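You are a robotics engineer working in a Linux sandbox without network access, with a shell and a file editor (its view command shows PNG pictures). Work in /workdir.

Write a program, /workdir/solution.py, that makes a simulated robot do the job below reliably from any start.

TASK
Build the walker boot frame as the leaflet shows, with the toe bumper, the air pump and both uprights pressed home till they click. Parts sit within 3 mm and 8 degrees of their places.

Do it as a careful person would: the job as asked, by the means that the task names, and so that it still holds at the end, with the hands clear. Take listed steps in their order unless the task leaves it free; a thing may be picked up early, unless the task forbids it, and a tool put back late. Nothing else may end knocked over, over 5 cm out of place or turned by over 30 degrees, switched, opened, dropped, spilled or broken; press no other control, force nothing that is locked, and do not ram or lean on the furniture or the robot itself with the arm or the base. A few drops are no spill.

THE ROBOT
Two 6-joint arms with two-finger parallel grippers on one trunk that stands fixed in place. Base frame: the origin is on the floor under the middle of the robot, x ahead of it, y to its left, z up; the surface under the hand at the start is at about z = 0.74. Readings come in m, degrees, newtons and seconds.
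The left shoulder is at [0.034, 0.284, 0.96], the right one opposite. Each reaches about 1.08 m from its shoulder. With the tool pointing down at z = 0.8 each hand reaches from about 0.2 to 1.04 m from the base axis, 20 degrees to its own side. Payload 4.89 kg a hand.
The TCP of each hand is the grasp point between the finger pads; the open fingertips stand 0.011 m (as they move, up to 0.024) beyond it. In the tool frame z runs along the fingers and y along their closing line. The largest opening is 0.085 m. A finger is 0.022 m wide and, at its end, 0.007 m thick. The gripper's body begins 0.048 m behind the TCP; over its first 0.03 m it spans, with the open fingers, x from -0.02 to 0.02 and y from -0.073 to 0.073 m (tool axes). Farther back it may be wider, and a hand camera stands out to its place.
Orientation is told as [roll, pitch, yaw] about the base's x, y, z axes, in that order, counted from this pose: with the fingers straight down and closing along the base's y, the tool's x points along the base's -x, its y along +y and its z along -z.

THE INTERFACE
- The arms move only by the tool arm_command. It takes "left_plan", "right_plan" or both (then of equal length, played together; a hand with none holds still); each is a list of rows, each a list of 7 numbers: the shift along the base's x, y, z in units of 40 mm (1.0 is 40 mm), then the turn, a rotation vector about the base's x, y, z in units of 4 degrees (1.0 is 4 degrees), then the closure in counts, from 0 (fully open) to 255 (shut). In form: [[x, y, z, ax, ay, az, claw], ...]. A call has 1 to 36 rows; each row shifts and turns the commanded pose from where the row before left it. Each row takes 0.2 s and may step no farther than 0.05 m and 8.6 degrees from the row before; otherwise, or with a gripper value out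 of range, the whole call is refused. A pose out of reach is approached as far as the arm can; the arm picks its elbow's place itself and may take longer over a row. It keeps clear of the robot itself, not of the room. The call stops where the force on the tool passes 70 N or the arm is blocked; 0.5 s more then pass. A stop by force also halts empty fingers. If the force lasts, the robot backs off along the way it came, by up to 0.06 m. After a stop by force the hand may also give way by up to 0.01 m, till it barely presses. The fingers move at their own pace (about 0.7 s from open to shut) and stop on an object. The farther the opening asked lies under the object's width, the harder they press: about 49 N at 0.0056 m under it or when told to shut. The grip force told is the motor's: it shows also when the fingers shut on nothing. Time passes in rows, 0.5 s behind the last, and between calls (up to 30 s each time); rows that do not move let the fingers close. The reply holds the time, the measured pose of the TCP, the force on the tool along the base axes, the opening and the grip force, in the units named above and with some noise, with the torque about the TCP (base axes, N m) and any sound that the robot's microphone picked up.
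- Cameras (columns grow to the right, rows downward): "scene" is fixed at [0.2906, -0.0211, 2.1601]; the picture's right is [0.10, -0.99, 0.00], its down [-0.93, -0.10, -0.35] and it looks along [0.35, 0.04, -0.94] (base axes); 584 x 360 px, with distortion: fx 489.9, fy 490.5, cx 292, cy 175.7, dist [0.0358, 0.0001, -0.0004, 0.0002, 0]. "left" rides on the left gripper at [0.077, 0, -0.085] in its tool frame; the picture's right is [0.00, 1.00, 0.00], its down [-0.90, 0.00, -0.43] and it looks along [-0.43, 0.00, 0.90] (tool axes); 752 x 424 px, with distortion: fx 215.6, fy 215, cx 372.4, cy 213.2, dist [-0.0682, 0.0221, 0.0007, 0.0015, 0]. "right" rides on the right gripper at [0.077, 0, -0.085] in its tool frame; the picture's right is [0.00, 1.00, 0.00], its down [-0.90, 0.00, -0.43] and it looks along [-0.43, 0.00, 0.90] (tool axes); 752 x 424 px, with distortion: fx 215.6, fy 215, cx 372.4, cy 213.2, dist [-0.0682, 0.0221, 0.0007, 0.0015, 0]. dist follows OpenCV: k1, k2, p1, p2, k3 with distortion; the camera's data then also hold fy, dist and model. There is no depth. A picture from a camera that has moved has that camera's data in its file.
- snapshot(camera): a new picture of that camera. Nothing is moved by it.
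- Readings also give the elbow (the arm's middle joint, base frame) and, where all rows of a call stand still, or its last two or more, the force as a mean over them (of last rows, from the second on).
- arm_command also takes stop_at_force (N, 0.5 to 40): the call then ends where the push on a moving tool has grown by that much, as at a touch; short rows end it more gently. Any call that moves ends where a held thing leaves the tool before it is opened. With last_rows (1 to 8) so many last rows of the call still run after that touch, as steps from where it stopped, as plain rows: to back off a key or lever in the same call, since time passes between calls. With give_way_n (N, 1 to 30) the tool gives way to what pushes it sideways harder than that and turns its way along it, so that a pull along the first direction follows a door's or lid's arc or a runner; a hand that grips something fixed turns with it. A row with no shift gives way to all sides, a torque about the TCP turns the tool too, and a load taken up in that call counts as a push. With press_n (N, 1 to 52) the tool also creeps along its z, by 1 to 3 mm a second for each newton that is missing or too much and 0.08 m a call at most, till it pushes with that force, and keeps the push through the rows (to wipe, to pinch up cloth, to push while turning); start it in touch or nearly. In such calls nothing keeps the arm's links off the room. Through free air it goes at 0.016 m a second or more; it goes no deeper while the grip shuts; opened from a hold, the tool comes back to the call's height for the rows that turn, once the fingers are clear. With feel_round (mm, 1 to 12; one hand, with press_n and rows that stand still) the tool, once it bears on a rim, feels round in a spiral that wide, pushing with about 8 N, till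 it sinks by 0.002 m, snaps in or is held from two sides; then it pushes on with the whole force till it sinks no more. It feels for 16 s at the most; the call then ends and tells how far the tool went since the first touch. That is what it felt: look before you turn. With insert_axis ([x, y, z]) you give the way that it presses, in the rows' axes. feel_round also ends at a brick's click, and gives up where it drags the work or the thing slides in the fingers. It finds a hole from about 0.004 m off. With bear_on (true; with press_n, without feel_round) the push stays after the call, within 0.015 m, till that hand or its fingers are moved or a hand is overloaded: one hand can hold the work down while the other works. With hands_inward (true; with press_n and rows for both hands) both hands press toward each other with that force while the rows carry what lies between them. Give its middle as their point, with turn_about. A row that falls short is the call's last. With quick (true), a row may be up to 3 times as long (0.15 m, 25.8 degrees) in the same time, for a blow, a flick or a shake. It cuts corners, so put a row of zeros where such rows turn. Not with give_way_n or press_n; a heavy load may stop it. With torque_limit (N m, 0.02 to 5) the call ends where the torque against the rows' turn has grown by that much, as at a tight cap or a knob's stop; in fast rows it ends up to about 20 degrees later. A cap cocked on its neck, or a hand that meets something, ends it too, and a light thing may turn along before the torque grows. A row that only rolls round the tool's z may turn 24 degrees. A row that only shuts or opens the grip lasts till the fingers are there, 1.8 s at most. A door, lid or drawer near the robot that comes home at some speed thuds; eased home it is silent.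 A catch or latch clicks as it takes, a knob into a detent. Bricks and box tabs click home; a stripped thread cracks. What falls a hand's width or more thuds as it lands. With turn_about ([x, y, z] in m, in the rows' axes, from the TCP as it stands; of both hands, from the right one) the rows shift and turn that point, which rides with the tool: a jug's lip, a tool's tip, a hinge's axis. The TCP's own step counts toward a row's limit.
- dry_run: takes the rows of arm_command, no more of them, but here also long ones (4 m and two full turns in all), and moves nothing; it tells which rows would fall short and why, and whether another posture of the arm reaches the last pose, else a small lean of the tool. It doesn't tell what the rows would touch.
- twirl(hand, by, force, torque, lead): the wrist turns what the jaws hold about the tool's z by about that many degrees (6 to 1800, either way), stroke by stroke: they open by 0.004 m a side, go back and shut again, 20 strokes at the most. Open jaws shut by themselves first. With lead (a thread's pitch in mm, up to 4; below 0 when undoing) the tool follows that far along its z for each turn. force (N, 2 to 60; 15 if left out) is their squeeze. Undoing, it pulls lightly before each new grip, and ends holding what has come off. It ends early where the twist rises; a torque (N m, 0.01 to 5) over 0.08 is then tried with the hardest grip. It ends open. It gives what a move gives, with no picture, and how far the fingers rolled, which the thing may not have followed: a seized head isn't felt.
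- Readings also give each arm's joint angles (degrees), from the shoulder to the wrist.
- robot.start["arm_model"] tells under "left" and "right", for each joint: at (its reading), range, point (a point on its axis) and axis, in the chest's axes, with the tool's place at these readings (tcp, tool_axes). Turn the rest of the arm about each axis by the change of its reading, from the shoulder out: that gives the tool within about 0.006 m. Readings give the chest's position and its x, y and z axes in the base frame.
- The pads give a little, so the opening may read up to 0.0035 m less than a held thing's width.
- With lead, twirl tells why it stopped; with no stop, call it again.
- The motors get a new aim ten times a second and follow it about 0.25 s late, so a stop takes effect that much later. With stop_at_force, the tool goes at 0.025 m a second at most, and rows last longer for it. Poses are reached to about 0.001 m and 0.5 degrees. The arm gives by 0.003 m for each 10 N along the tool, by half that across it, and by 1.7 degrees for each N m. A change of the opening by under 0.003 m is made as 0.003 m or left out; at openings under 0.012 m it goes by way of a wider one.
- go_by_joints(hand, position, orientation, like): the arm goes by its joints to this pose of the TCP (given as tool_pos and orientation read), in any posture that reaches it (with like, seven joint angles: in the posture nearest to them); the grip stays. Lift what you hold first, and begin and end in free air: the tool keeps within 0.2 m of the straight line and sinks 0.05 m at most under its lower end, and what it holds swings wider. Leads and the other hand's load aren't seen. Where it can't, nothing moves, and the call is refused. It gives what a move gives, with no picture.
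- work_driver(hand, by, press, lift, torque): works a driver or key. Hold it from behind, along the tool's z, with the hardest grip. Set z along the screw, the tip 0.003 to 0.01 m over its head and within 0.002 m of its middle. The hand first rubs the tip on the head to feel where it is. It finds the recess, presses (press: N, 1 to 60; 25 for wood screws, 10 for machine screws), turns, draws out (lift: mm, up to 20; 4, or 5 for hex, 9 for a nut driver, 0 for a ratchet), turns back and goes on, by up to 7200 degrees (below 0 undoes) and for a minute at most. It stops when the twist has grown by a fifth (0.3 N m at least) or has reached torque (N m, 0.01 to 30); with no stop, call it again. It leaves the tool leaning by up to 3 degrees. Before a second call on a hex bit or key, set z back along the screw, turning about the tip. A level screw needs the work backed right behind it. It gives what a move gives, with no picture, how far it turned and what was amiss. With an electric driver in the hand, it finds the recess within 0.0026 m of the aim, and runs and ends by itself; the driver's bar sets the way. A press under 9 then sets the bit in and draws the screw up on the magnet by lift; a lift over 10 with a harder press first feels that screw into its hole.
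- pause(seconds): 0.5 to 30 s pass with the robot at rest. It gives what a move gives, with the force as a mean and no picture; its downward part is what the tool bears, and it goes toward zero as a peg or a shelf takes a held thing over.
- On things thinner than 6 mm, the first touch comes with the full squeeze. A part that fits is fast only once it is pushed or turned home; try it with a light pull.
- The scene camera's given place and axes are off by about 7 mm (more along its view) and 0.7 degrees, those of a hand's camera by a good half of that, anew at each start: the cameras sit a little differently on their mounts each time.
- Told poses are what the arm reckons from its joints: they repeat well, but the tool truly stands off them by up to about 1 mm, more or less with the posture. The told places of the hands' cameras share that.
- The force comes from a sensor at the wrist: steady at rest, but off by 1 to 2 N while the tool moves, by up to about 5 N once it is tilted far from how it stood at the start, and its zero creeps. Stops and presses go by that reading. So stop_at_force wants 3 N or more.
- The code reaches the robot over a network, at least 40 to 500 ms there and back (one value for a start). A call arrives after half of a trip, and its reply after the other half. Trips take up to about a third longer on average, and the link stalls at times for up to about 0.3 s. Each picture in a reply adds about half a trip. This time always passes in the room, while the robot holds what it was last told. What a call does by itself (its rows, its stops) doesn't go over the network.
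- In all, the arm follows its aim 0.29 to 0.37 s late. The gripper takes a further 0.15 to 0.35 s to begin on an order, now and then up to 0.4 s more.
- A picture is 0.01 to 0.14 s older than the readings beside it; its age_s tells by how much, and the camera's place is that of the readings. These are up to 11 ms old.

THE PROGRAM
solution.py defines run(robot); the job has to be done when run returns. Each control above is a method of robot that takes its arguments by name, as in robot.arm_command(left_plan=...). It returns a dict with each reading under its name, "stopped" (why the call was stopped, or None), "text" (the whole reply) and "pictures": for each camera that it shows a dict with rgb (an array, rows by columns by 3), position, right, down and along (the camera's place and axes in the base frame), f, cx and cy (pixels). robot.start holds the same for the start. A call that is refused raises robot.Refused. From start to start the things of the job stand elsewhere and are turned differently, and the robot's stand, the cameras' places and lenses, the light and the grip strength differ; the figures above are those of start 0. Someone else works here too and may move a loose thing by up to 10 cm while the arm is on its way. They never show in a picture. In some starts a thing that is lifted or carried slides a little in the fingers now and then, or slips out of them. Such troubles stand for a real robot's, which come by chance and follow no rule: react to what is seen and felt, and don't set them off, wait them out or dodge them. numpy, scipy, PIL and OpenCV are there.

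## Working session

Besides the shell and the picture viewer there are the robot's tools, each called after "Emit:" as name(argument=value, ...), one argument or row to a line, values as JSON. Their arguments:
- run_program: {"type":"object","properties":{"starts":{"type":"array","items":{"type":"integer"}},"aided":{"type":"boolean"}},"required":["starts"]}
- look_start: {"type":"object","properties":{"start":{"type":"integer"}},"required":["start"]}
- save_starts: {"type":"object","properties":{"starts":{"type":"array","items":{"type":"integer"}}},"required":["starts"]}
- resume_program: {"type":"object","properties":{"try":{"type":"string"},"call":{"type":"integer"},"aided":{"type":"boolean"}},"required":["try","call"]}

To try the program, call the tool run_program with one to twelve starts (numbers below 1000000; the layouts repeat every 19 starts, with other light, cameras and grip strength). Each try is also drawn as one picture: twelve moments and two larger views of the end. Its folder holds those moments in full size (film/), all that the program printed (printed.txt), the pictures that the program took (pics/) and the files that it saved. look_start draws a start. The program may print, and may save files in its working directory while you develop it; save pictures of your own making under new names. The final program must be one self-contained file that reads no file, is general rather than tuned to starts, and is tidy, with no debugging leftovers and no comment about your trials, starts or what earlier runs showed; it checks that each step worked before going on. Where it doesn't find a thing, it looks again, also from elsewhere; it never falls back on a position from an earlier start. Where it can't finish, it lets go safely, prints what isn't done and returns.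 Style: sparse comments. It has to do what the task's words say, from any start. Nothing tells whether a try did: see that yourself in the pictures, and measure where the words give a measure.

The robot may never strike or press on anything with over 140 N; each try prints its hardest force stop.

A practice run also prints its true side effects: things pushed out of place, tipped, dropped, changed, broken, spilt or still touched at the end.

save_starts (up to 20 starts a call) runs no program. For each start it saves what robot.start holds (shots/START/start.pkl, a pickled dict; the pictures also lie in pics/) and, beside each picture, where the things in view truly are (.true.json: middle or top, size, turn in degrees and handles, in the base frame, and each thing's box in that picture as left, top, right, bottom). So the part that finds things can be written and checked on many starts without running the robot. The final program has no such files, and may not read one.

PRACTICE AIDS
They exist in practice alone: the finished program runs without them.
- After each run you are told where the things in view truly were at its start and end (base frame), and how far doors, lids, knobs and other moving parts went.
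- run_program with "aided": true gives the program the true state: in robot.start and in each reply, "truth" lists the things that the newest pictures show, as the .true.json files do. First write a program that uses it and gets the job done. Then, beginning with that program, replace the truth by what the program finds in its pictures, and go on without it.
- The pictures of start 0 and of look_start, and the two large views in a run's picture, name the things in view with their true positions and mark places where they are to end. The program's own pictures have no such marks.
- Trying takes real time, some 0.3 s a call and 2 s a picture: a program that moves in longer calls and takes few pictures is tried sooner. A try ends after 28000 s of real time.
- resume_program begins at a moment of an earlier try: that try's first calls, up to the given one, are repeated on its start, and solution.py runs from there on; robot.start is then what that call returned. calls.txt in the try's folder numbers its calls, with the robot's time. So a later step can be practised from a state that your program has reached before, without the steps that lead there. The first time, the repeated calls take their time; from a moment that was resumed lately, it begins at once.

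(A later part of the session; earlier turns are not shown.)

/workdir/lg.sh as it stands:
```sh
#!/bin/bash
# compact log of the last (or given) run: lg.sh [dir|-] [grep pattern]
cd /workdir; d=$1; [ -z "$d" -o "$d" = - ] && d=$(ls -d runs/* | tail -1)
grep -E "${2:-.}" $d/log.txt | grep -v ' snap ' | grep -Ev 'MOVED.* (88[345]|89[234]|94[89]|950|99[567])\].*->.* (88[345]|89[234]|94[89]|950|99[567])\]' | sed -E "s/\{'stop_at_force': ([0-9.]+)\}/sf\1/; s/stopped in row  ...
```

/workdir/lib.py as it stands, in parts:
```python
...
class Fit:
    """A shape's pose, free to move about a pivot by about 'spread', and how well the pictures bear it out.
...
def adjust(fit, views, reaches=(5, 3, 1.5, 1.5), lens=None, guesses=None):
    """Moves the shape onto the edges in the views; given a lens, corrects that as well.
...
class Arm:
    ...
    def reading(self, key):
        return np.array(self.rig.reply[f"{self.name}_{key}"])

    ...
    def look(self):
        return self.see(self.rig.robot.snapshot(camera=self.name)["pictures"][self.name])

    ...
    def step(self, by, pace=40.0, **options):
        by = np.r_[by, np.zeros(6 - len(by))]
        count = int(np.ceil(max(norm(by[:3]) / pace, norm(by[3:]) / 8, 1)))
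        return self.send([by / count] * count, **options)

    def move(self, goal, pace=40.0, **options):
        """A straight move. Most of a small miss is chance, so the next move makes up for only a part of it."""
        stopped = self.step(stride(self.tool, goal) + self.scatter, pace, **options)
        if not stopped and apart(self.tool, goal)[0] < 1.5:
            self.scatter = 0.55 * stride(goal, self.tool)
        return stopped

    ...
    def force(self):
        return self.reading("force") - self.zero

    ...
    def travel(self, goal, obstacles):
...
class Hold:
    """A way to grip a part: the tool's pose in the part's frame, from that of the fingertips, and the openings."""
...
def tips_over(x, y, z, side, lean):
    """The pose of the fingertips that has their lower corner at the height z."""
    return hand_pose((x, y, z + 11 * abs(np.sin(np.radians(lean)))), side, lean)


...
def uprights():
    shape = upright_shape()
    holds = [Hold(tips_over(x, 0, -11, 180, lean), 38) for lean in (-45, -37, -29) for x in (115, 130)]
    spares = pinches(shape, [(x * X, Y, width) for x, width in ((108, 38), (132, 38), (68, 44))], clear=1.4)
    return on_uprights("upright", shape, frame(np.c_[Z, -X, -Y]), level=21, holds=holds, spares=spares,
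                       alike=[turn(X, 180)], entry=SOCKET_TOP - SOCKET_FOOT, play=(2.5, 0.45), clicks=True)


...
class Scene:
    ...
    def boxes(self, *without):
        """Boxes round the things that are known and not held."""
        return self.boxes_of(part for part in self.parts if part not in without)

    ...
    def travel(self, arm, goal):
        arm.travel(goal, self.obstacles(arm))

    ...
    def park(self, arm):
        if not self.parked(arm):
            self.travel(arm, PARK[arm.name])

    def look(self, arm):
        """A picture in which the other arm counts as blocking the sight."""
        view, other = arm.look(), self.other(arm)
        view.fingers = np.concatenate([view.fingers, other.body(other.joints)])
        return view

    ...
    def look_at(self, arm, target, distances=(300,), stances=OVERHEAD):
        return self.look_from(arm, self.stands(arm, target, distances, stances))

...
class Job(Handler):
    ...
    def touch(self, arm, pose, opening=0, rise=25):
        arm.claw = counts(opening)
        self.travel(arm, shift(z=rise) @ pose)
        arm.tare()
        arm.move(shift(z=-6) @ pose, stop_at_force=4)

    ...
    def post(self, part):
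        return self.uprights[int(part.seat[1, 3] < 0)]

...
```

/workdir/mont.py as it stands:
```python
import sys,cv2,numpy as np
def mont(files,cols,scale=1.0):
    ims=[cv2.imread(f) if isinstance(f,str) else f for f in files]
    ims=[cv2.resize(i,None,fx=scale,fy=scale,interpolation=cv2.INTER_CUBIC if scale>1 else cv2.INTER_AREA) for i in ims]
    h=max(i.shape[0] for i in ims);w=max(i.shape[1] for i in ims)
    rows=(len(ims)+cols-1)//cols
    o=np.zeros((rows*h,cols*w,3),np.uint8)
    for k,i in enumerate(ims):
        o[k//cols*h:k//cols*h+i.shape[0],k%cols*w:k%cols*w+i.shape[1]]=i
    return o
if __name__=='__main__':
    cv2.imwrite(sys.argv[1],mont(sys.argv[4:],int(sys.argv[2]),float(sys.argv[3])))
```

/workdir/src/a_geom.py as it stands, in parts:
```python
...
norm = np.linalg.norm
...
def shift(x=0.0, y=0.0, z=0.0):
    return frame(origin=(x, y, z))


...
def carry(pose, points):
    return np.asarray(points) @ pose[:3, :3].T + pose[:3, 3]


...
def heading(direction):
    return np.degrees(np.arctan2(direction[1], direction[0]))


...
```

```bash
cd /workdir && grep -v ' snap ' runs/042_start1036/log.txt | sed -n '/^#418/,/^#432/p' | cut -c1-140; cat <<'E' | ./dev.sh
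def go(j):
    lib.print=lambda *a: log('!!',*a)
    arm=j.left; post=j.uprights[1]; S=j.shell.pose; ex,ey=S[:3,0],S[:3,1]
    stand=j.where(post); top=carry(stand,215*X); j.park(j.right)
    stances=[(heading(-ey)+s,l) for s in (20,35,5) for l in (35,25,45)]
    def where():
        v=j.look(j.right); fit=adjust(Fit(post.shape,stand,(2,2,1,.03,.03,.8),j.boxes(post),stand@shift(x=5)),[v])
        log('!! top',f((carry(fit.pose,215*X)-top)@S[:3,:3],2),'sup%.2f'%fit.support,'clicks',j.clicks)
    j.look_at(j.right,top-60*Z,[240],stances); where()
    def pose(at): return Hold(tips_over(*at,heading(-ey),0),0).tool
    def shove(d,half,far):
        arm.claw=255; p=top-d*(half+3)-6*Z
        j.travel(arm,pose(p+30*Z)); arm.move(pose(p),stop_at_force=4); log('!! shove',f(d@S[:3,:3]))
        for k in range(far):
            arm.step(d*1.0)
            if norm(arm.reading('force')[:2])>9: break
        arm.move(pose(p),pace=3); arm.step(40*Z); where()
    def press(top_force):
        log('!! press'); j.touch(arm,pose(top)); z=0
        while arm.force[2]<top_force and z<30: arm.step(-3*Z); z+=3
        for k in range(z//3+1): arm.step(3*Z)
        arm.step(30*Z); where()
    shove(ex,15.8+11,13); press(30)
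    shove(-ex,15.8+11,13); press(30)
    shove(ey,2.8+7,10); press(30)
    shove(-ey,2.8+7,10); press(50)
E
```

```text
#418 t655.7 L n1 [1.0 0.2 -4.2][0 0 0] c255  -> [941.9 135.8 1021.7] F[-0.8 -0.2 41.9] T[0.25 -0.54 -0.04] w0.0 g37.2   
#419 t656.6 L n1 [1.0 0.2 -4.2][0 0 0] c255  -> [943.3 136.2 1021.5] F[0.0 0.0 47.9] T[0.24 -0.58 -0.03] w0.0 g36.9   
#420 t657.6 L n1 [1.2 0.3 -4.3][0 0 0] c255  -> [944.8 136.5 1021.3] F[0.9 0.9 53.4] T[0.29 -0.59 -0.02] w0.0 g36.7   
#421 t658.5 L n1 [1.4 0.5 -4.4][0 0 0] c255  -> [946.6 137.1 1021.1] F[1.6 0.9 58.7] T[0.39 -0.67 -0.01] w0.0 g36.3   
#422 t659.4 L n1 [-1.0 -0.1 5.9][0 0 0] c255  -> [945.1 136.7 1021.3] F[1.3 0.5 52.2] T[0.28 -0.55 -0.01] w0.0 g37.1   
#423 t660.3 L n1 [-1.0 -0.1 5.9][0 0 0] c255  -> [943.7 136.4 1021.4] F[1.0 -0.6 43.9] T[0.24 -0.43 0.02] w0.0 g36.5   
#424 t661.3 L n1 [-1.0 -0.2 5.9][0 0 0] c255  -> [942.7 136.0 1021.8] F[0.1 -0.7 35.7] T[0.14 -0.34 0.02] w0.0 g36.9   
#425 t662.2 L n1 [-1.0 -0.2 5.9][0 0 0] c255  -> [940.9 135.4 1022.0] F[-0.4 -1.3 27.4] T[0.11 -0.24 0.04] w0.0 g37.3   
#426 t663.1 L n1 [-1.0 -0.3 5.9][0 0 0] c255  -> [940.7 135.1 1022.1] F[-1.4 -0.5 18.7] T[0.15 -0.21 0.06] w0.0 g36.7   
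#427 t664.0 L n1 [-1.1 -0.2 5.9][0 0 0] c255  -> [939.0 134.9 1022.5] F[-1.7 -1.0 10.5] T[0.12 -0.13 0.08] w0.0 g36.8   
#428 t665.0 L n1 [-0.9 -0.2 4.6][0 0 0] c255  -> [938.5 134.8 1022.6] F[-1.7 -1.4 3.2] T[0.10 -0.03 0.05] w0.0 g36.4   
#429 t665.9 L n1 [-0.3 -0.2 1.5][0 0 0] c255  -> [938.8 134.9 1022.6] F[-2.1 -1.6 2.3] T[0.08 -0.07 0.04] w0.0 g35.7   
<< press_home False
#430 t666.9 L n1 [0.0 0.0 25.0][0 0 0] c255  -> [938.3 135.2 1046.7] F[-1.1 -0.9 0.1] T[0.15 -0.11 0.04] w0.0 g35.1  {'heard': 'pop'} 
!! An upright was pressed again, but no click was heard.
#431 t667.9 L n1 [0.0 0.0 0.0][0 0 0] c255  -> [938.3 135.2 1046.4] F[-0.8 -0.5 -0.4] T[0.10 -0.12 0.03] w0.0 g36.0   
== checkpoint near narrow guide call 431
>> fit_part far tip
>> relay far tip  
>> pick right far tip [-4.7 0.0 29.5][180.0 15.0 180.0] 
#432 t672.0 L n15 [-378.0 344.1 -46.5][-2 21 -11] c255  -> [559.8 479.5 999.7] F[0.1 -0.2 0.1] T[0.05 0.02 0.00] w0.0 g36.0   
```

Emit:
resume_program(
  try="036_start1021",
  call=269,
  aided=true,
)

```text
start 1021: the program ran to its end; ended at 561 s after 143 calls; force stops 0; side effects: none; picture: runs/043_start1021/film.png
truly, at the start (base frame, m): boot shell middle [0.932, 0.047, 0.787], turned -82.0 degrees; foam insole middle [0.72, -0.071, 0.762], turned -86.0 degrees; green heel wedge middle [0.787, 0.434, 0.744], turned -80.0 degrees; yellow heel wedge middle [0.928, 0.328, 0.744], turned -78.0 degrees; red heel wedge middle [0.692, 0.463, 0.744], turned -87.0 degrees; wide strap guide middle [0.695, -0.348, 0.754], turned -99.0 degrees; narrow strap guide middle [0.791, -0.275, 0.754], turned -85.0 degrees; upright tip middle [0.851, -0.311, 0.752], turned -89.0 degrees; wide strap guide middle [0.748, -0.268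, 0.754], turned -90.0 degrees; narrow strap guide middle [0.983, -0.345, 0.754], turned -100.0 degrees; upright tip middle [0.952, -0.266, 0.752], turned -125.0 degrees; toe bumper middle [0.904, -0.174, 0.758], turned -82.0 degrees; air pump middle [0.839, 0.29, 0.757], turned -103.0 degrees; boot upright middle [0.664, 0.206, 0.761], turned 4.0 degrees; boot upright middle [0.74, 0.211, 0.761], turned 4.0 degrees; boot parts board middle [0.711, 0.061, 0.749], turned -86.0 degrees
truly, at the end (base frame, m): boot shell middle [0.893, 0.08, 0.787], turned -78.0 degrees; foam insole middle [0.894, 0.074, 0.776], turned -78.0 degrees; green heel wedge middle [0.884, 0.123, 0.784], turned -78.0 degrees; yellow heel wedge middle [0.88, 0.136, 0.793], turned -79.0 degrees; red heel wedge middle [0.879, 0.15, 0.802], turned -77.0 degrees; wide strap guide middle [0.695, -0.348, 0.754], turned -99.0 degrees; narrow strap guide middle [0.791, -0.275, 0.754], turned -85.0 degrees; upright tip middle [0.851, -0.311, 0.752], turned -89.0 degrees; wide strap guide middle [0.748, -0.268, 0.754], turned -90.0 degrees; narrow strap guide middle [0.983, -0.345, 0.754], turned -100.0 degrees; upright tip middle [0.952, -0.266, 0.752], turned -125.0 degrees; toe bumper middle [0.922, -0.064, 0.79], turned -78.0 degrees; air pump middle [0.863, 0.224, 0.817], turned 90.0 degrees; boot upright middle [0.823, 0.114, 0.893], turned -78.0 degrees; boot upright middle [0.943, 0.138, 0.893], turned -78.0 degrees; boot parts board middle [0.711, 0.061, 0.749], turned -86.0 degrees
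```

```bash
cd /workdir && grep -v ' snap ' runs/043_start1021/log.txt | grep -E '!!|^#' | sed -E "s/ t[0-9.]+ L n[0-9]+//; s/\[-?0 -?0 -?0\] c255//; s/ w0.0 g[0-9.]+//; s/ T\[[^]]*\]//; s/\{'stop_at_force': 4\}//; s/\{'heard': //; s/ +/ /g" | cut -c1-100
```

```text
!! top [-2.35 -0.38 -0.01] sup0.97 clicks 4
#271 [37.4 38.5 100.5][-8 45 1] c255 -> [818.0 144.4 1047.4] F[0.2 0.3 0.6] 
#272 [0.1 0.1 -30.0] -> [818.3 144.3 1017.6] F[0.3 0.1 -0.3] 
!! shove [1.0 -0.0 0.0]
#273 [0.2 -1.0 0.0] -> [818.0 143.4 1017.7] F[0.2 0.3 -0.2] 
#274 [0.2 -1.0 0.0] -> [818.1 142.2 1017.5] F[-0.5 0.2 -0.8] 
#275 [0.2 -1.0 0.0] -> [818.5 140.7 1017.5] F[-0.2 0.6 -0.8] 
#276 [0.2 -1.0 0.0] -> [818.6 140.8 1017.6] F[-0.2 0.7 -0.8] 
#277 [0.2 -1.0 0.0] -> [818.9 139.3 1017.5] F[0.0 0.7 -0.5] 
#278 [0.2 -1.0 0.0] -> [819.5 137.9 1017.2] F[0.5 -0.1 0.0] 
#279 [0.2 -1.0 0.0] -> [819.3 137.6 1017.1] F[0.7 0.6 0.1] 
#280 [0.2 -1.0 0.0] -> [819.6 136.5 1017.7] F[0.5 0.1 -0.2] 
#281 [0.2 -1.0 0.0] -> [820.2 135.5 1017.8] F[0.0 1.7 -0.1] 
#282 [0.2 -1.0 0.0] -> [820.1 134.0 1018.0] F[0.3 0.8 0.1] 'pop'} 
#283 [0.2 -1.0 0.0] -> [819.8 133.2 1017.9] F[0.4 1.2 1.8] 
#284 [0.2 -1.0 0.0] -> [820.1 133.3 1018.9] F[-1.6 4.5 5.3] 'snap'} 
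#285 [0.2 -1.0 0.0] -> [820.0 133.1 1018.9] F[-0.9 4.2 4.8] 
#286 [-1.9 11.4 -1.5] -> [818.9 142.6 1015.6] F[0.3 0.3 0.2] 
#287 [0.0 0.0 40.0] -> [818.5 142.6 1055.2] F[0.1 0.3 -0.3] 
!! top [-2.58 -0.43 -0.01] sup0.85 clicks 4
!! press
#289 [5.6 -27.3 -6.5] -> [824.1 115.6 1049.0] F[-0.1 0.9 0.0] 
#290 [-0.0 -0.3 -31.3] -> [824.4 115.9 1023.3] F[-0.6 -0.3 0.8] TOUCH 
#291 [0.0 0.0 -3.0] -> [824.3 115.9 1023.3] F[-0.5 -0.1 6.0] 
#292 [0.0 0.0 -3.0] -> [824.2 115.9 1023.2] F[-0.3 0.3 11.5] 
#293 [0.0 0.0 -3.0] -> [824.1 115.9 1023.2] F[-0.4 0.1 16.8] 
#294 [0.0 0.0 -3.0] -> [824.1 115.9 1023.2] F[-0.7 0.4 21.5] 
#295 [0.0 0.0 -3.0] -> [824.0 115.9 1023.2] F[-1.2 0.6 26.5] 
#296 [0.0 0.0 -3.0] -> [824.0 115.8 1023.1] F[-1.9 1.0 31.4] 
#297 [0.0 0.0 3.0] -> [824.1 115.8 1023.2] F[-1.0 0.6 26.3] 
#298 [0.0 0.0 3.0] -> [824.1 115.8 1023.2] F[-0.4 0.3 21.5] 
#299 [0.0 0.0 3.0] -> [824.1 115.9 1023.2] F[-0.2 0.3 16.7] 
#300 [0.0 0.0 3.0] -> [824.2 115.8 1023.2] F[-0.1 0.1 11.4] 
#301 [0.0 0.0 3.0] -> [824.3 115.8 1023.3] F[0.0 0.1 5.9] 
#302 [0.0 0.0 3.0] -> [824.3 115.8 1023.3] F[0.0 -0.1 0.5] 
#303 [0.0 0.0 3.0] -> [824.3 115.6 1026.3] F[0.0 0.5 -0.8] 
#304 [0.0 0.0 30.0] -> [824.3 115.7 1055.9] F[-0.3 0.5 0.1] 
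!! top [-2.39 -0.38 -0.01] sup0.85 clicks 4
#306 [5.8 -29.6 -8.0] -> [829.5 85.6 1048.3] F[0.1 0.4 0.3] 
#307 [0.6 0.5 -30.4] -> [830.8 86.4 1017.5] F[0.3 0.2 0.3] 
!! shove [-1.0 0.0 -0.0]
#308 [-0.2 1.0 -0.0] -> [830.9 87.2 1017.7] F[0.1 0.0 0.4] 
#309 [-0.2 1.0 -0.0] -> [830.2 87.8 1017.8] F[0.2 0.4 0.6] 
#310 [-0.2 1.0 -0.0] -> [830.0 89.4 1017.9] F[0.5 0.3 0.2] 
#311 [-0.2 1.0 -0.0] -> [830.3 90.1 1018.1] F[-0.3 0.6 -0.6] 
#312 [-0.2 1.0 -0.0] -> [830.1 91.4 1017.9] F[0.2 -0.2 -0.8] 
#313 [-0.2 1.0 -0.0] -> [829.1 91.9 1017.9] F[-0.2 -0.4 -0.1] 
#314 [-0.2 1.0 -0.0] -> [829.6 92.8 1017.9] F[-0.3 -0.7 0.1] 
#315 [-0.2 1.0 -0.0] -> [829.1 94.3 1018.1] F[-0.1 -0.1 -0.4] 'pop'} 
#316 [-0.2 1.0 -0.0] -> [828.9 95.4 1018.4] F[0.0 -0.3 -0.1] 
#317 [-0.2 1.0 -0.0] -> [828.8 95.3 1018.3] F[0.0 -0.2 0.0] 
#318 [-0.2 1.0 -0.0] -> [828.3 96.6 1018.5] F[0.5 0.3 0.2] 
#319 [-0.2 1.0 -0.0] -> [828.2 97.6 1018.2] F[0.6 -1.5 -0.3] 
#320 [-0.2 1.0 -0.0] -> [827.8 98.4 1018.6] F[0.7 -1.9 0.5] 
#321 [2.3 -12.3 -0.7] -> [830.0 86.6 1017.5] F[-0.6 1.1 -0.1] 
#322 [0.0 0.0 40.0] -> [830.4 86.7 1057.7] F[0.2 0.2 -0.7] 
!! top [-1.54 -0.20 -0.00] sup0.87 clicks 3
!! press
#324 [-6.3 28.6 -9.0] -> [823.8 115.5 1048.6] F[-0.1 0.0 -0.7] 
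#325 [0.3 -0.2 -30.9] -> [824.7 115.2 1023.3] F[-0.4 0.7 0.9] TOUCH 
#326 [0.0 0.0 -3.0] -> [824.5 115.2 1023.2] F[-0.3 1.0 6.1] 
#327 [0.0 0.0 -3.0] -> [824.4 115.2 1023.2] F[-0.2 0.9 11.7] 
#328 [0.0 0.0 -3.0] -> [824.3 115.2 1023.2] F[-0.4 1.0 16.6] 
#329 [0.0 0.0 -3.0] -> [824.2 115.2 1023.2] F[-1.1 1.4 21.6] 'snap'} 
#330 [0.0 0.0 -3.0] -> [824.2 115.3 1023.2] F[-1.5 1.5 26.5] 
#331 [0.0 0.0 -3.0] -> [824.2 115.2 1023.2] F[-1.9 1.8 31.5] 
#332 [0.0 0.0 3.0] -> [824.2 115.2 1023.2] F[-1.3 1.6 26.4] 
#333 [0.0 0.0 3.0] -> [824.2 115.2 1023.2] F[-0.9 1.2 21.4] 
#334 [0.0 0.0 3.0] -> [823.8 115.4 1023.6] F[-1.0 1.8 16.9] 
#335 [0.0 0.0 3.0] -> [824.0 115.3 1023.6] F[-2.6 2.2 11.5] 
#336 [0.0 0.0 3.0] -> [823.9 115.4 1023.6] F[-0.2 1.0 6.2] 
#337 [0.0 0.0 3.0] -> [825.2 115.2 1023.6] F[-0.5 0.9 0.6] 
#338 [0.0 0.0 3.0] -> [824.9 115.0 1026.4] F[-0.5 0.0 -0.6] 
#339 [0.0 0.0 30.0] -> [824.0 115.5 1056.1] F[-0.1 0.2 -0.5] 
!! top [-2.04 -0.33 -0.01] sup0.96 clicks 4
#341 [-12.5 -2.7 -8.5] -> [812.2 112.5 1047.5] F[0.2 0.7 -0.4] 
#342 [-0.7 0.3 -29.9] -> [811.3 112.8 1023.7] F[-0.6 0.7 0.4] TOUCH 
!! shove [-0.0 1.0 -0.0]
#343 [1.0 0.2 0.0] -> [812.3 112.5 1023.6] F[-0.6 0.7 0.6] 
#344 [1.0 0.2 0.0] -> [813.4 112.9 1023.8] F[-0.2 0.3 -0.4] 
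#345 [1.0 0.2 0.0] -> [814.0 113.6 1023.7] F[-0.1 0.4 -0.2] 
#346 [1.0 0.2 0.0] -> [815.0 113.1 1023.5] F[-0.1 0.3 -0.5] 
#347 [1.0 0.2 0.0] -> [816.2 113.6 1023.7] F[-0.2 0.4 0.2] 
#348 [1.0 0.2 0.0] -> [817.8 114.1 1023.4] F[0.1 0.2 -1.0] 
#349 [1.0 0.2 0.0] -> [818.5 113.4 1023.9] F[0.0 0.2 -0.3] 
#350 [1.0 0.2 0.0] -> [819.0 114.5 1023.6] F[-0.2 -0.2 -0.1] 
#351 [1.0 0.2 0.0] -> [820.3 114.8 1023.7] F[0.4 0.1 0.4] 
#352 [1.0 0.2 0.0] -> [821.2 114.2 1023.4] F[-0.1 0.3 -0.1] 
#353 [-9.7 -1.4 -5.8] -> [812.0 113.1 1023.0] F[0.9 1.9 8.8] 
#354 [0.0 0.0 40.0] -> [812.0 113.2 1057.5] F[-0.3 -0.3 -0.1] 
!! top [-2.00 -0.33 -0.01] sup0.85 clicks 4
!! press
#356 [12.1 2.1 -8.8] -> [824.1 115.1 1049.1] F[-0.5 1.1 0.3] 
#357 [-0.0 0.2 -31.4] -> [823.9 115.4 1023.7] F[-0.4 -0.4 0.7] TOUCH 
#358 [0.0 0.0 -3.0] -> [823.8 115.4 1023.6] F[-0.1 -0.4 5.3] 
#359 [0.0 0.0 -3.0] -> [823.8 115.4 1023.6] F[-0.2 -0.2 10.5] 
#360 [0.0 0.0 -3.0] -> [823.7 115.4 1023.6] F[-0.6 0.2 15.1] 
#361 [0.0 0.0 -3.0] -> [823.7 115.4 1023.6] F[-1.4 0.4 20.3] 
#362 [0.0 0.0 -3.0] -> [823.7 115.3 1023.5] F[-1.9 0.5 25.4] 
#363 [0.0 0.0 -3.0] -> [823.6 115.3 1023.5] F[-2.2 0.4 30.4] 
#364 [0.0 0.0 3.0] -> [823.7 115.3 1023.5] F[-1.6 0.5 25.1] 
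#365 [0.0 0.0 3.0] -> [823.8 115.3 1023.6] F[-1.2 0.3 20.3] 
#366 [0.0 0.0 3.0] -> [823.8 115.3 1023.6] F[-0.6 0.0 15.3] 
#367 [0.0 0.0 3.0] -> [823.8 115.3 1023.6] F[-0.1 -0.3 10.5] 
#368 [0.0 0.0 3.0] -> [823.8 115.3 1023.6] F[0.3 -0.4 5.2] 
#369 [0.0 0.0 3.0] -> [823.9 115.3 1023.7] F[0.3 -0.5 0.3] 
#370 [0.0 0.0 3.0] -> [823.7 115.0 1026.5] F[-0.3 0.3 -0.3] 
#371 [0.0 0.0 30.0] -> [823.7 115.3 1056.5] F[-0.3 0.1 0.1] 
!! top [-1.95 -0.29 -0.01] sup0.86 clicks 4
#373 [12.9 2.6 -8.8] -> [836.5 118.0 1047.4] F[-0.5 0.3 -0.4] 
#374 [0.1 -0.1 -29.7] -> [837.0 118.5 1018.6] F[1.7 0.9 0.9] 
!! shove [0.0 -1.0 0.0]
#375 [-1.0 -0.2 -0.0] -> [836.5 117.7 1017.8] F[2.0 0.9 0.5] 
#376 [-1.0 -0.2 -0.0] -> [835.5 117.5 1017.5] F[1.3 1.2 0.3] 
#377 [-1.0 -0.2 -0.0] -> [834.6 117.2 1017.3] F[1.6 1.5 -0.1] 
#378 [-1.0 -0.2 -0.0] -> [833.5 116.9 1017.6] F[1.7 1.6 -0.2] 
#379 [-1.0 -0.2 -0.0] -> [832.5 116.8 1018.1] F[1.6 0.6 -0.3] 
#380 [-1.0 -0.2 -0.0] -> [831.5 116.5 1018.1] F[1.7 0.9 -0.6] 
#381 [-1.0 -0.2 -0.0] -> [830.3 116.2 1017.9] F[1.5 1.3 -0.6] 
#382 [-1.0 -0.2 -0.0] -> [829.3 116.2 1018.2] F[1.3 1.5 -0.2] 
#383 [-1.0 -0.2 -0.0] -> [828.4 115.9 1017.8] F[1.6 1.5 0.3] 
#384 [-1.0 -0.2 -0.0] -> [827.0 115.8 1017.7] F[1.3 1.9 0.6] 
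#385 [9.6 2.1 0.0] -> [837.1 117.5 1018.1] F[1.1 0.4 0.3] 
#386 [0.0 0.0 40.0] -> [836.7 117.9 1058.0] F[0.0 -0.3 -0.7] 
!! top [-2.23 -0.36 -0.01] sup0.96 clicks 4
!! press
#388 [-12.6 -2.6 -9.3] -> [824.1 115.4 1048.8] F[-0.1 0.1 0.6] 
#389 [-0.0 -0.1 -31.1] -> [824.1 115.4 1023.7] F[-0.4 0.1 1.6] TOUCH 
#390 [0.0 0.0 -3.0] -> [824.1 115.4 1023.6] F[-0.3 0.3 6.1] 
#391 [0.0 0.0 -3.0] -> [824.0 115.4 1023.6] F[-0.7 0.7 11.2] 
#392 [0.0 0.0 -3.0] -> [824.0 115.3 1023.6] F[-0.9 0.9 16.1] 
#393 [0.0 0.0 -3.0] -> [824.0 115.3 1023.6] F[-1.6 1.0 21.0] 
#394 [0.0 0.0 -3.0] -> [824.0 115.3 1023.5] F[-2.2 1.2 25.9] 
#395 [0.0 0.0 -3.0] -> [823.9 115.3 1023.5] F[-2.2 1.3 31.2] 
#396 [0.0 0.0 -3.0] -> [823.8 115.3 1023.5] F[-2.4 1.4 36.3] 
#397 [0.0 0.0 -3.0] -> [823.7 115.3 1023.5] F[-2.2 1.4 41.7] 
#398 [0.0 0.0 -3.0] -> [823.7 115.3 1023.4] F[-2.6 1.5 46.6] 
#399 [0.0 0.0 -3.0] -> [823.7 115.3 1023.4] F[-3.0 1.9 51.7] 
#400 [0.0 0.0 3.0] -> [823.7 115.3 1023.4] F[-2.3 1.8 46.6] 
#401 [0.0 0.0 3.0] -> [823.8 115.3 1023.4] F[-1.8 1.4 41.5] 
#402 [0.0 0.0 3.0] -> [823.8 115.3 1023.5] F[-1.7 1.3 36.4] 
#403 [0.0 0.0 3.0] -> [824.0 115.2 1023.5] F[-1.8 1.1 31.3] 
#404 [0.0 0.0 3.0] -> [824.1 115.2 1023.5] F[-1.9 1.0 26.1] 
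#405 [0.0 0.0 3.0] -> [824.2 115.2 1023.6] F[-1.7 0.8 21.2] 
#406 [0.0 0.0 3.0] -> [824.2 115.2 1023.6] F[-1.0 0.7 16.1] 
#407 [0.0 0.0 3.0] -> [824.2 115.2 1023.6] F[-0.7 0.5 11.0] 
#408 [0.0 0.0 3.0] -> [824.2 115.2 1023.6] F[-0.2 0.4 6.1] 
#409 [0.0 0.0 3.0] -> [824.3 115.2 1023.7] F[-0.2 0.2 0.7] 
#410 [0.0 0.0 3.0] -> [824.2 115.2 1026.6] F[-0.2 0.1 -0.3] 
#411 [0.0 0.0 30.0] -> [824.1 115.4 1056.3] F[-0.7 0.2 -0.8] 
!! top [-1.81 -0.27 -0.01] sup0.87 clicks 4
```

```bash
cd /workdir && cat runs/*/log.txt | grep -o "'heard': '[^']*'" | sort | uniq -c; for s in 1042 1043; do echo == $s; W=150 ./lg.sh runs/042_start$s | grep -B16 -A3 'does not go home' | grep -v 'fit\[refit'; done
```

```text
     58 'heard': 'pop'
    177 'heard': 'snap'
     21 'heard': 'thud'
      2 'heard': 'thud, thud'
      1 'heard': 'thud, thud, thud, thud'
== 1042
 fit[grip] far wide guide v[330] sup0.85 n34 tinge0.98 d[0.04 -0.03 -0.06 0.06 -0.04 -0.10 0] [835.9 113.0 1012.4][-0.2 0.1 -77.2]
>> aim_from_aside left near wide guide
#331 t547.9 R n19 [217.2 555.6 131.2][9 -32 33] c129 -> [777.1 74.0 1131.0] F[-0.6 -0.6 0.1] w42.3 g0.1 
 truth held wide strap guide in tool [-8.5 -0.2 25.0] mine [-9.7 0.5 25.7] yaw-77.0 tilt0
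 fit[fit_post] far upright v[332] sup0.89 n149 tinge-0.79 d[0.50 2.57 -1.20 0 0 -0.47 0] [836.3 117.0 784.7][87.7 -89.6 -75.2]
 fit[aim_from_aside] far wide guide v[332] sup0.83 n86 tinge0.58 d[0.77 0 1.24 0 0.01 0 0.00] [836.6 115.2 1011.3][-0.2 0.6 -77.2]
 fit[fit_post] far upright v[330] sup0.86 n123 tinge-0.44 d[0 0 -0.09 0 0.18 0 0.00] [835.5 112.5 784.2][-28.9 -89.8 41.4]
>> slide_in left near wide guide 
#333 t549.3 L n1 [0.2 1.0 -8.8] c231 sf3.5 -> [830.2 137.0 1030.9] F[-0.2 0 0.8] w16.0 g36.6 
#334 t550.7 L n1 [0.1 0.2 -14.6] c231 sf3.5 -> [830.5 137.8 1016.4] F[-0.2 0 0.5] w16.0 g35.9 
#335 t553.5 L n2 [-0.2 -0.2 -50.6] c231 sf3.5 -> [830.5 138.0 965.6] F[-0.2 0 0.8] w16.0 g36.4 
#336 t554.8 L n1 [-0.2 -0.3 -14.5] c231 sf3.5 -> [830.1 137.5 951.2] F[0.6 0.1 1.0] w16.0 g35.8 
#337 t556.3 L n2 [-0.1 -0.2 -56.5] c231 sf3.5 -> [830.6 137.7 941.3] F[1.0 -1.3 -4.2] w16.0 g36.2 TOUCH 
<< slide_in 43.71122571035144
#338 t558.0 L n5 [0 0.0 91.3] c231 -> [830.6 137.2 1035.2] F[-0.4 -0.7 0.2] w16.0 g35.7 
!! Trouble: the near wide guide does not go home.
>> recover 
#339 t559.0 L n1 [0 0.0 30.0] c231 -> [830.4 137.5 1064.8] F[0.1 -0.6 -0.2] w16.0 g35.7 
#340 t560.0 R n1 [0 0.0 30.0] c129 -> [777.1 73.5 1161.0] F[-0.5 0.1 -0.1] w42.3 g0.0 
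== 1043
 fit[grip] far wide guide v[324] sup0.89 n36 tinge0.97 d[-0.17 0.02 0.24 0.03 -0.04 -0.08 0.01] [826.1 110.2 1012.8][0 0.1 -77.5]
>> aim_from_aside left near wide guide
#325 t594.8 R n19 [206.2 553.5 131.5][9 -33 33] c0 -> [767.7 74.1 1131.8] F[0.2 -0.3 -1.1] w85.1 g0.1 
 truth held wide strap guide in tool [-3.1 -0.1 21.1] mine [-5.2 0.3 23.3] yaw-78.0 tilt1
 fit[fit_post] far upright v[326] sup0.90 n145 tinge-0.83 d[-0.87 2.31 -0.82 0 0.00 -0.38 0] [825.9 115.0 783.9][93.5 -89.6 -81.0]
 fit[aim_from_aside] far wide guide v[326] sup0.81 n86 tinge0.68 d[1.32 0 -0.48 0 0.51 0 0] [826.1 114.0 1011.2][0 1.0 -77.5]
 fit[fit_post] far upright v[324] sup0.75 n130 tinge0.18 d[0 0.01 -0.83 0 0.30 0 0] [825.6 111.3 784.7][3.5 -89.7 9.0]
>> slide_in left near wide guide 
#327 t596.6 L n1 [1.1 -0.2 -9.2][-1 0 -0] c231 sf3.5 -> [822.0 128.3 1031.9] F[1.6 0.9 1.2] w16.1 g36.7 
#328 t598.2 L n1 [0 0.2 -14.4] c231 sf3.5 -> [822.1 128.5 1017.2] F[1.8 0.3 1.3] w16.1 g35.9 
#329 t601.1 L n2 [-0.2 0.1 -50.4] c231 sf3.5 -> [822.0 128.8 966.9] F[1.4 0.6 0.6] w16.1 g36.6 
#330 t602.7 L n1 [-0.1 -0.1 -14.4] c231 sf3.5 -> [822.4 128.7 952.9] F[1.7 0.3 0.3] w16.1 g36.7 
#331 t605.2 L n2 [-0.6 -0.1 -56.7] c231 sf3.5 -> [821.7 128.9 921.2] F[3.5 0.5 -0.4] w16.1 g36.2 TOUCH 
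<< slide_in 22.187746912792917
#332 t607.4 L n6 [0 0.0 112.8] c231 -> [821.6 128.8 1034.1] F[1.2 0.1 0.1] w16.1 g36.9 
!! Trouble: the near wide guide does not go home.
>> recover 
#333 t608.5 L n1 [0 0.0 30.0] c231 -> [821.5 128.7 1064.1] F[1.7 0.6 0.1] w16.1 g36.6 
#334 t609.6 R n1 [0 0.0 30.0] c0 -> [767.8 73.8 1161.9] F[0.7 -0.2 -1.1] w85.1 g0.0 
```

```bash
cd /workdir && W=160 ./lg.sh runs/042_start1041 '!!|>>|<<|truth|fit\[|find' | awk '/>> fit_part near tip/{n++} n>=1' | head -60
```

```text
>> fit_part near tip
>> relay near tip 
>> relay near tip 
!! Trouble: there is no way to take the near tip.
>> recover 
>> check_shell 
 fit[refit] shell v[494, 496] sup0.77 n542 tinge0.85 d[-0.39 -0.86 -1.63 -0.10 0.23 0.13 0] [895.0 78.6 738.4][-0.2 0 -78.0]
>> retrieve near tip
>> search near tip 
>> work_out near tip 
<< work_out [1079.9 -498.7 749.2][90.0 0 176.3] sup0.54 n169
>> work_out near tip 
<< work_out [1098.9 -499.8 747.7][-90.0 0 -2.6] sup0.40 n212
>> work_out near tip 
<< work_out [1080.2 -490.4 740.4][0 0 -2.7] sup0.39 n213
>> work_out near tip 
<< work_out [994.9 -209.6 738.8][0 0 -102.7] sup0.61 n323
>> fit_part near tip
>> relay near tip 
>> pick right near tip [0 4.1 27.2][180.0 15.0 90.0] 
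 fit[refit] far tip v[537] sup0.62 n83 tinge1.00 d[1.73 -0.61 -1.37 0.03 0.06 -0.51 0] [996.6 -210.2 737.5][0.1 0 76.8]
 fit[refit] far tip v[537, 539] sup0.61 n166 tinge0.92 d[-0.76 0.13 -1.29 0.05 0.13 0.55 0] [997.0 -210.2 737.5][0.1 0 78.4]
 truth held upright tip in tool [0.6 0.3 12.8] mine [0 0 16.2] yaw-103.0 tilt0
 fit[grip] far tip v[543] sup0.79 n83 tinge0.30 d[0.77 0.11 -1.29 -0.06 2.75 0.58 -0.02] [995.4 -210.0 762.9][3.1 -0.2 77.9]
>> put_down right 
 truth held upright tip in tool [2.3 -0.2 13.5] mine [1.0 0.1 14.9] yaw69.0 tilt3
 fit[grip] far tip v[545] sup0.79 n83 tinge-0.25 d[0.83 -0.03 -1.22 -0.06 -2.25 0.03 -0.01] [718.3 38.9 773.6][-2.1 -0.2 -110.2]
>> pick left near tip [-17.7 0 28.3][180.0 40.0 180.0] 
 fit[refit] far tip v[552] sup0.75 n65 tinge0.27 d[1.98 1.64 -1.57 -0.17 -0.01 -0.13 0] [721.3 40.2 746.4][-0.1 0.2 69.8]
 fit[refit] far tip v[552, 554] sup0.70 n113 tinge-0.39 d[-0.34 -0.73 -0.91 -0.12 0.01 0.60 0] [721.0 39.5 747.0][0 0.1 70.4]
 truth held upright tip in tool [-3.3 0.1 22.8] mine [-3.0 0 24.1] yaw71.0 tilt0
 fit[grip] far tip v[558] sup0.81 n40 tinge-0.63 d[0.26 -0.11 -0.28 -0.04 -0.08 0.14 0.01] [721.4 39.2 771.8][-0.1 0 70.3]
>> aim left near tip
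 truth held upright tip in tool [-2.2 -0.2 22.4] mine [-2.8 -0.1 23.8] yaw-78.0 tilt0
 fit[grip] far tip v[561] sup0.86 n40 tinge-0.94 d[0.24 0.04 -0.43 0.01 0.34 -0.10 0] [826.1 113.1 1030.4][-0.5 0.5 -78.0]
 fit[refit] shell v[561] sup0.76 n179 tinge0.86 d[0.22 0.53 -1.03 -0.07 0.02 -0.04 0] [895.5 78.5 738.9][-0.1 0 -78.1]
 truth held upright tip in tool [-2.9 -0.3 22.8] mine [-2.5 -0.1 23.4] yaw-78.0 tilt1
 fit[grip] far tip v[563] sup0.86 n40 tinge-0.94 d[0.13 0 -0.18 0 0.04 -0.03 0] [826.4 112.0 1012.6][-0.3 -0.1 -78.0]
 fit[refit] shell v[561, 563] sup0.75 n360 tinge0.91 d[0.46 0.41 -1.42 -0.05 0.05 0.02 0] [895.7 78.3 738.5][-0.1 0 -78.1]
>> aim_from_aside left near tip
 truth held upright tip in tool [-1.9 -0.1 22.5] mine [-2.3 -0.1 23.2] yaw-78.0 tilt1
 fit[fit_post] far upright v[565] sup0.88 n82 tinge0.49 d[-0.17 1.47 1.61 0 0.00 -0.36 0] [824.2 114.0 783.9][82.0 -89.6 -70.1]
 fit[aim_from_aside] far tip v[565] sup0.89 n43 tinge0.72 d[-0.60 0 -0.01 0 -1.04 0 0] [824.5 112.2 1013.3][-0.2 -0.8 -78.0]
 fit[fit_post] far upright v[563] sup0.85 n58 tinge0.82 d[0 0.01 0.25 0 0.03 0 0] [826.0 111.6 784.1][28.7 -89.9 -16.8]
>> slide_in left near tip 
<< slide_in 1.1888234336659074
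 truth AT upright tip [826.0 112.0 996.0] -78/0
>> seated near tip 
 fit[seated] far tip v[571] sup0.89 n66 tinge0.42 d[-0.72 0.19 0.31 0.81 0.68 -0.45 0] [825.7 111.9 983.4][-0.6 1.0 -78.5]
<< seated True
```

```bash
cd /workdir && export OMP_NUM_THREADS=1 && grep -B1 "checkpoint far tip" runs/042_start1041/log.txt | cut -c1-120; grep "find leaflet\|find near tip\|find far tip" runs/042_start1041/log.txt; cat p2.py | head -30; grep -h "find leaflet" runs/042*/log.txt | sed 's/v\[[^]]*\]//' | paste - - ; grep -h -m1 "truth AT.*leaflet" runs/042*/log.txt
```

```text
#489 t807.4 L n1 [0.0 0.0 0.0][0 0 0] c171  -> [935.3 183.8 1046.2] F[-1.2 1.0 -2.2] T[-0.35 -0.23 0.07] w28.3 g0.1   
== checkpoint far tip call 489
   find leaflet v[3, 5, 7, 9, 12, 14, 16] [1077.2 -274.3 749.5][0.3 -1.1 -96.0]
   find far tip v[3, 5, 7, 9, 12, 14, 16] [932.0 -300.6 724.6][-0.2 -0.0 53.2]
   find near tip v[3, 5, 7, 9, 12, 14, 16] None
   find near tip v[19] None
   find near tip v[21] None
   find near tip v[24] None
   find near tip v[26] None
   find near tip v[29] None
   find near tip v[31] None
   find near tip v[33] None
   find near tip v[36] None
   find near tip v[38] None
   find near tip v[41] None
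   find near tip v[43] None
   find near tip v[46] [1078.6 -495.2 740.1][0.0 0.0 168.1]
   find leaflet v[3, 5, 7, 9, 12, 14, 16, 46] None
   find far tip v[3, 5, 7, 9, 12, 14, 16, 46] [926.8 -297.4 739.9][-0.1 -0.0 54.9]
   find near tip v[3, 5, 7, 9, 12, 14, 16, 46] None
"""offline plan of the whole build for saved layouts"""
import off,time,sys
from lib import *
def fake(j):
    log=[]
    def pick(arm,part,hold,pose):
        T=pose@hold.tool; log.append(f"{arm.name[0]}{'xyz'[abs(hold.tool[:3,1]).argmax()]}{np.degrees(np.arccos(min(1,-T[2,2]))):.0f}r{hold.rank}"); part.pose=pose; j.cur=part
    def put(arm,place): j.cur.pose=j.cur.rest=place; m=j.cur.middle; log.append(f'>({m[0]:.0f},{m[1]:.0f},{m[2]:.0f})')
    def push(arm,part,start,by):
        log.append('push(%.0f,%.0f)'%tuple(by[:2])); part.pose=shift(*by-5*unit(by))@part.pose
        if part is j.bumper and part.pose[2,2]<.7: m=part.middle; part.pose=part.rest=shift(m[0],m[1],740)@turn(Z,heading(part.pose[:3,1])-90)
    j.search=lambda *a: log.append("push"); j.pick,j.put_down=pick,put; return log
if __name__=='__main__':
  for n in map(int,sys.argv[1:]):
    t=time.time(); j=off.layout(n); log=fake(j)
    try:
        j.shell.pose=j.shell_place(); log.append(str(j.shell.pose[:2,3].round())+'%.0f'%heading(j.shell.pose[:3,0]))
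        for p in j.steps: log.append('|'); j.fetch(p); p.placed=True
    except Trouble as e: log.append('!!'+str(e))
    print(n,''.join(log),'%.0fs'%(time.time()-t))
   find leaflet  [1090.2 -207.2 746.7][-0.1 -0.1 -89.9]	   find leaflet  [1099.5 -204.6 740.3][0.0 0.0 -90.0]
   find leaflet  [1034.2 -350.8 743.5][0.0 -0.0 -103.2]	   find leaflet  [1059.0 -259.5 741.8][-0.0 -0.0 -90.5]
   find leaflet  [1061.1 -259.2 744.0][0.0 0.0 -90.5]	   find leaflet  [1040.3 -166.9 740.2][0.1 -0.2 -93.8]
   find leaflet  [1038.3 -167.7 744.8][0.1 0.5 -93.7]	   find leaflet  [1030.5 -202.6 743.8][0.3 -0.0 -91.4]
   find leaflet  [1026.6 -201.4 745.6][0.1 0.4 -91.4]	   find leaflet  [1062.1 -253.6 745.0][-0.0 0.1 -92.0]
   find leaflet  [1063.0 -256.9 744.2][0.0 0.1 -92.2]	   find leaflet  [1084.9 -202.9 742.7][0.0 0.1 -86.2]
   find leaflet  [1089.5 -219.5 739.9][0.0 0.0 -86.4]	   find leaflet  [1077.2 -274.3 749.5][0.3 -1.1 -96.0]
   find leaflet  None	   find leaflet  [1034.4 -302.7 743.5][0.2 -0.1 -92.3]
   find leaflet  [1033.0 -312.8 741.1][0.0 -0.1 -92.2]	   find leaflet  [1092.2 -289.1 743.7][0.2 -0.3 -89.1]
   find leaflet  [1094.1 -300.2 739.9][0.0 -0.0 -88.7]	   find leaflet  [1026.6 -277.2 741.0][0.2 -0.2 -91.4]
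   find leaflet  [1028.5 -255.4 746.0][0.1 -0.0 -87.7]	   find leaflet  [1027.1 -258.0 744.9][0.1 -0.0 -87.8]
```

```bash
cd /workdir && cat fv.py; python fv.py 042_start1041 752 2 14 19 21 46
```

```text
"""fv.py [run|-] size cols n[:name][:raw|full] ...  -> v/a.png with fit overlays"""
import sys,pickle,glob,re,cv2,numpy as np
from lib import *
from mont import mont
import lib
class R: start=pickle.load(open('/workdir/shots/0/start.pkl','rb'))
J=getattr(lib,'Job',Scene)(R); SH={p.name:p.shape for p in J.parts}
def rundir(a): return sorted(glob.glob('/workdir/runs/*'))[-1] if a=='-' else glob.glob('/workdir/runs/'+a+('*' if '_' not in a else ''))[0]
def load(d):
    snaps=[int(l.split()[0][1:]) for l in open(d+'/log.txt') if re.match(r'#\d+ snap',l)]
    files=[f for f in sorted(glob.glob(d+'/pics/*.png'),key=lambda f:int(f.split('/')[-1].split('_')[0])) if not f.split('/')[-1].startswith('000')]
    files=files[len(files)-len(snaps):]
    return dict(zip(snaps,files)),pickle.load(open(d+'/fits.pkl','rb'))
def view(files,r):
    L=Lens(); L.errors=r['errors']; L.tints=list(r['tints'])
    v=View(dict(r['meta'],rgb=cv2.imread(files[r['n']])[:,:,::-1]),L,finger_boxes(85)); v.fingers=r['fingers']; return v
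def draw(v,recs,size,raw=False,full=False,pad=14):
    U=np.vstack([v.project(carry(r['pose'],SH[r['name']].points)) for r in recs])
    lo=np.clip(U.min(0)-pad,0,[740,412]).astype(int);hi=np.clip(U.max(0)+pad,lo+10,[752,424]).astype(int)
    if full: lo,hi=np.array([150,0]),np.array([600,424])
    k=size/max(hi-lo)
    im=cv2.resize(np.ascontiguousarray(v.picture['rgb'][lo[1]:hi[1],lo[0]:hi[0],::-1]),None,fx=k,fy=k,interpolation=cv2.INTER_CUBIC)
    for r in [] if raw else recs:
        pts,px,n,w=trace(v,SH[r['name']],r['pose'],r['blockers'],1.5)
        for u,q,ww in zip(v.project(pts),px,w):
            cv2.circle(im,tuple(np.round((u-lo+.5)*k-.5).astype(int).tolist()),1,(0,0,255) if ww<.4 or norm(u-q)>.8 else (0,255,0),-1)
    return im
if __name__=='__main__':
    d=rundir(sys.argv[1]); files,REC=load(d); ims=[]
    for a in sys.argv[4:]:
        t=a.split(':'); n=int(t[0]); names=[x for x in t[1:] if x not in('raw','full')]
        recs={r['name']:r for r in REC if r['n']==n and (not names or any(x in r['name'] for x in names))}
        if recs: im=draw(view(files,list(recs.values())[0]),list(recs.values()),int(sys.argv[2]),'raw' in t,'full' in t)
        else: im=cv2.imread(files[n]); im=cv2.resize(im,None,fx=int(sys.argv[2])/752,fy=int(sys.argv[2])/752,interpolation=cv2.INTER_AREA)
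        cv2.putText(im,str(n),(2,12),0,.45,(0,255,255),1); ims.append(im)
    cv2.imwrite('/workdir/v/a.png',mont(ims,int(sys.argv[3])))
```

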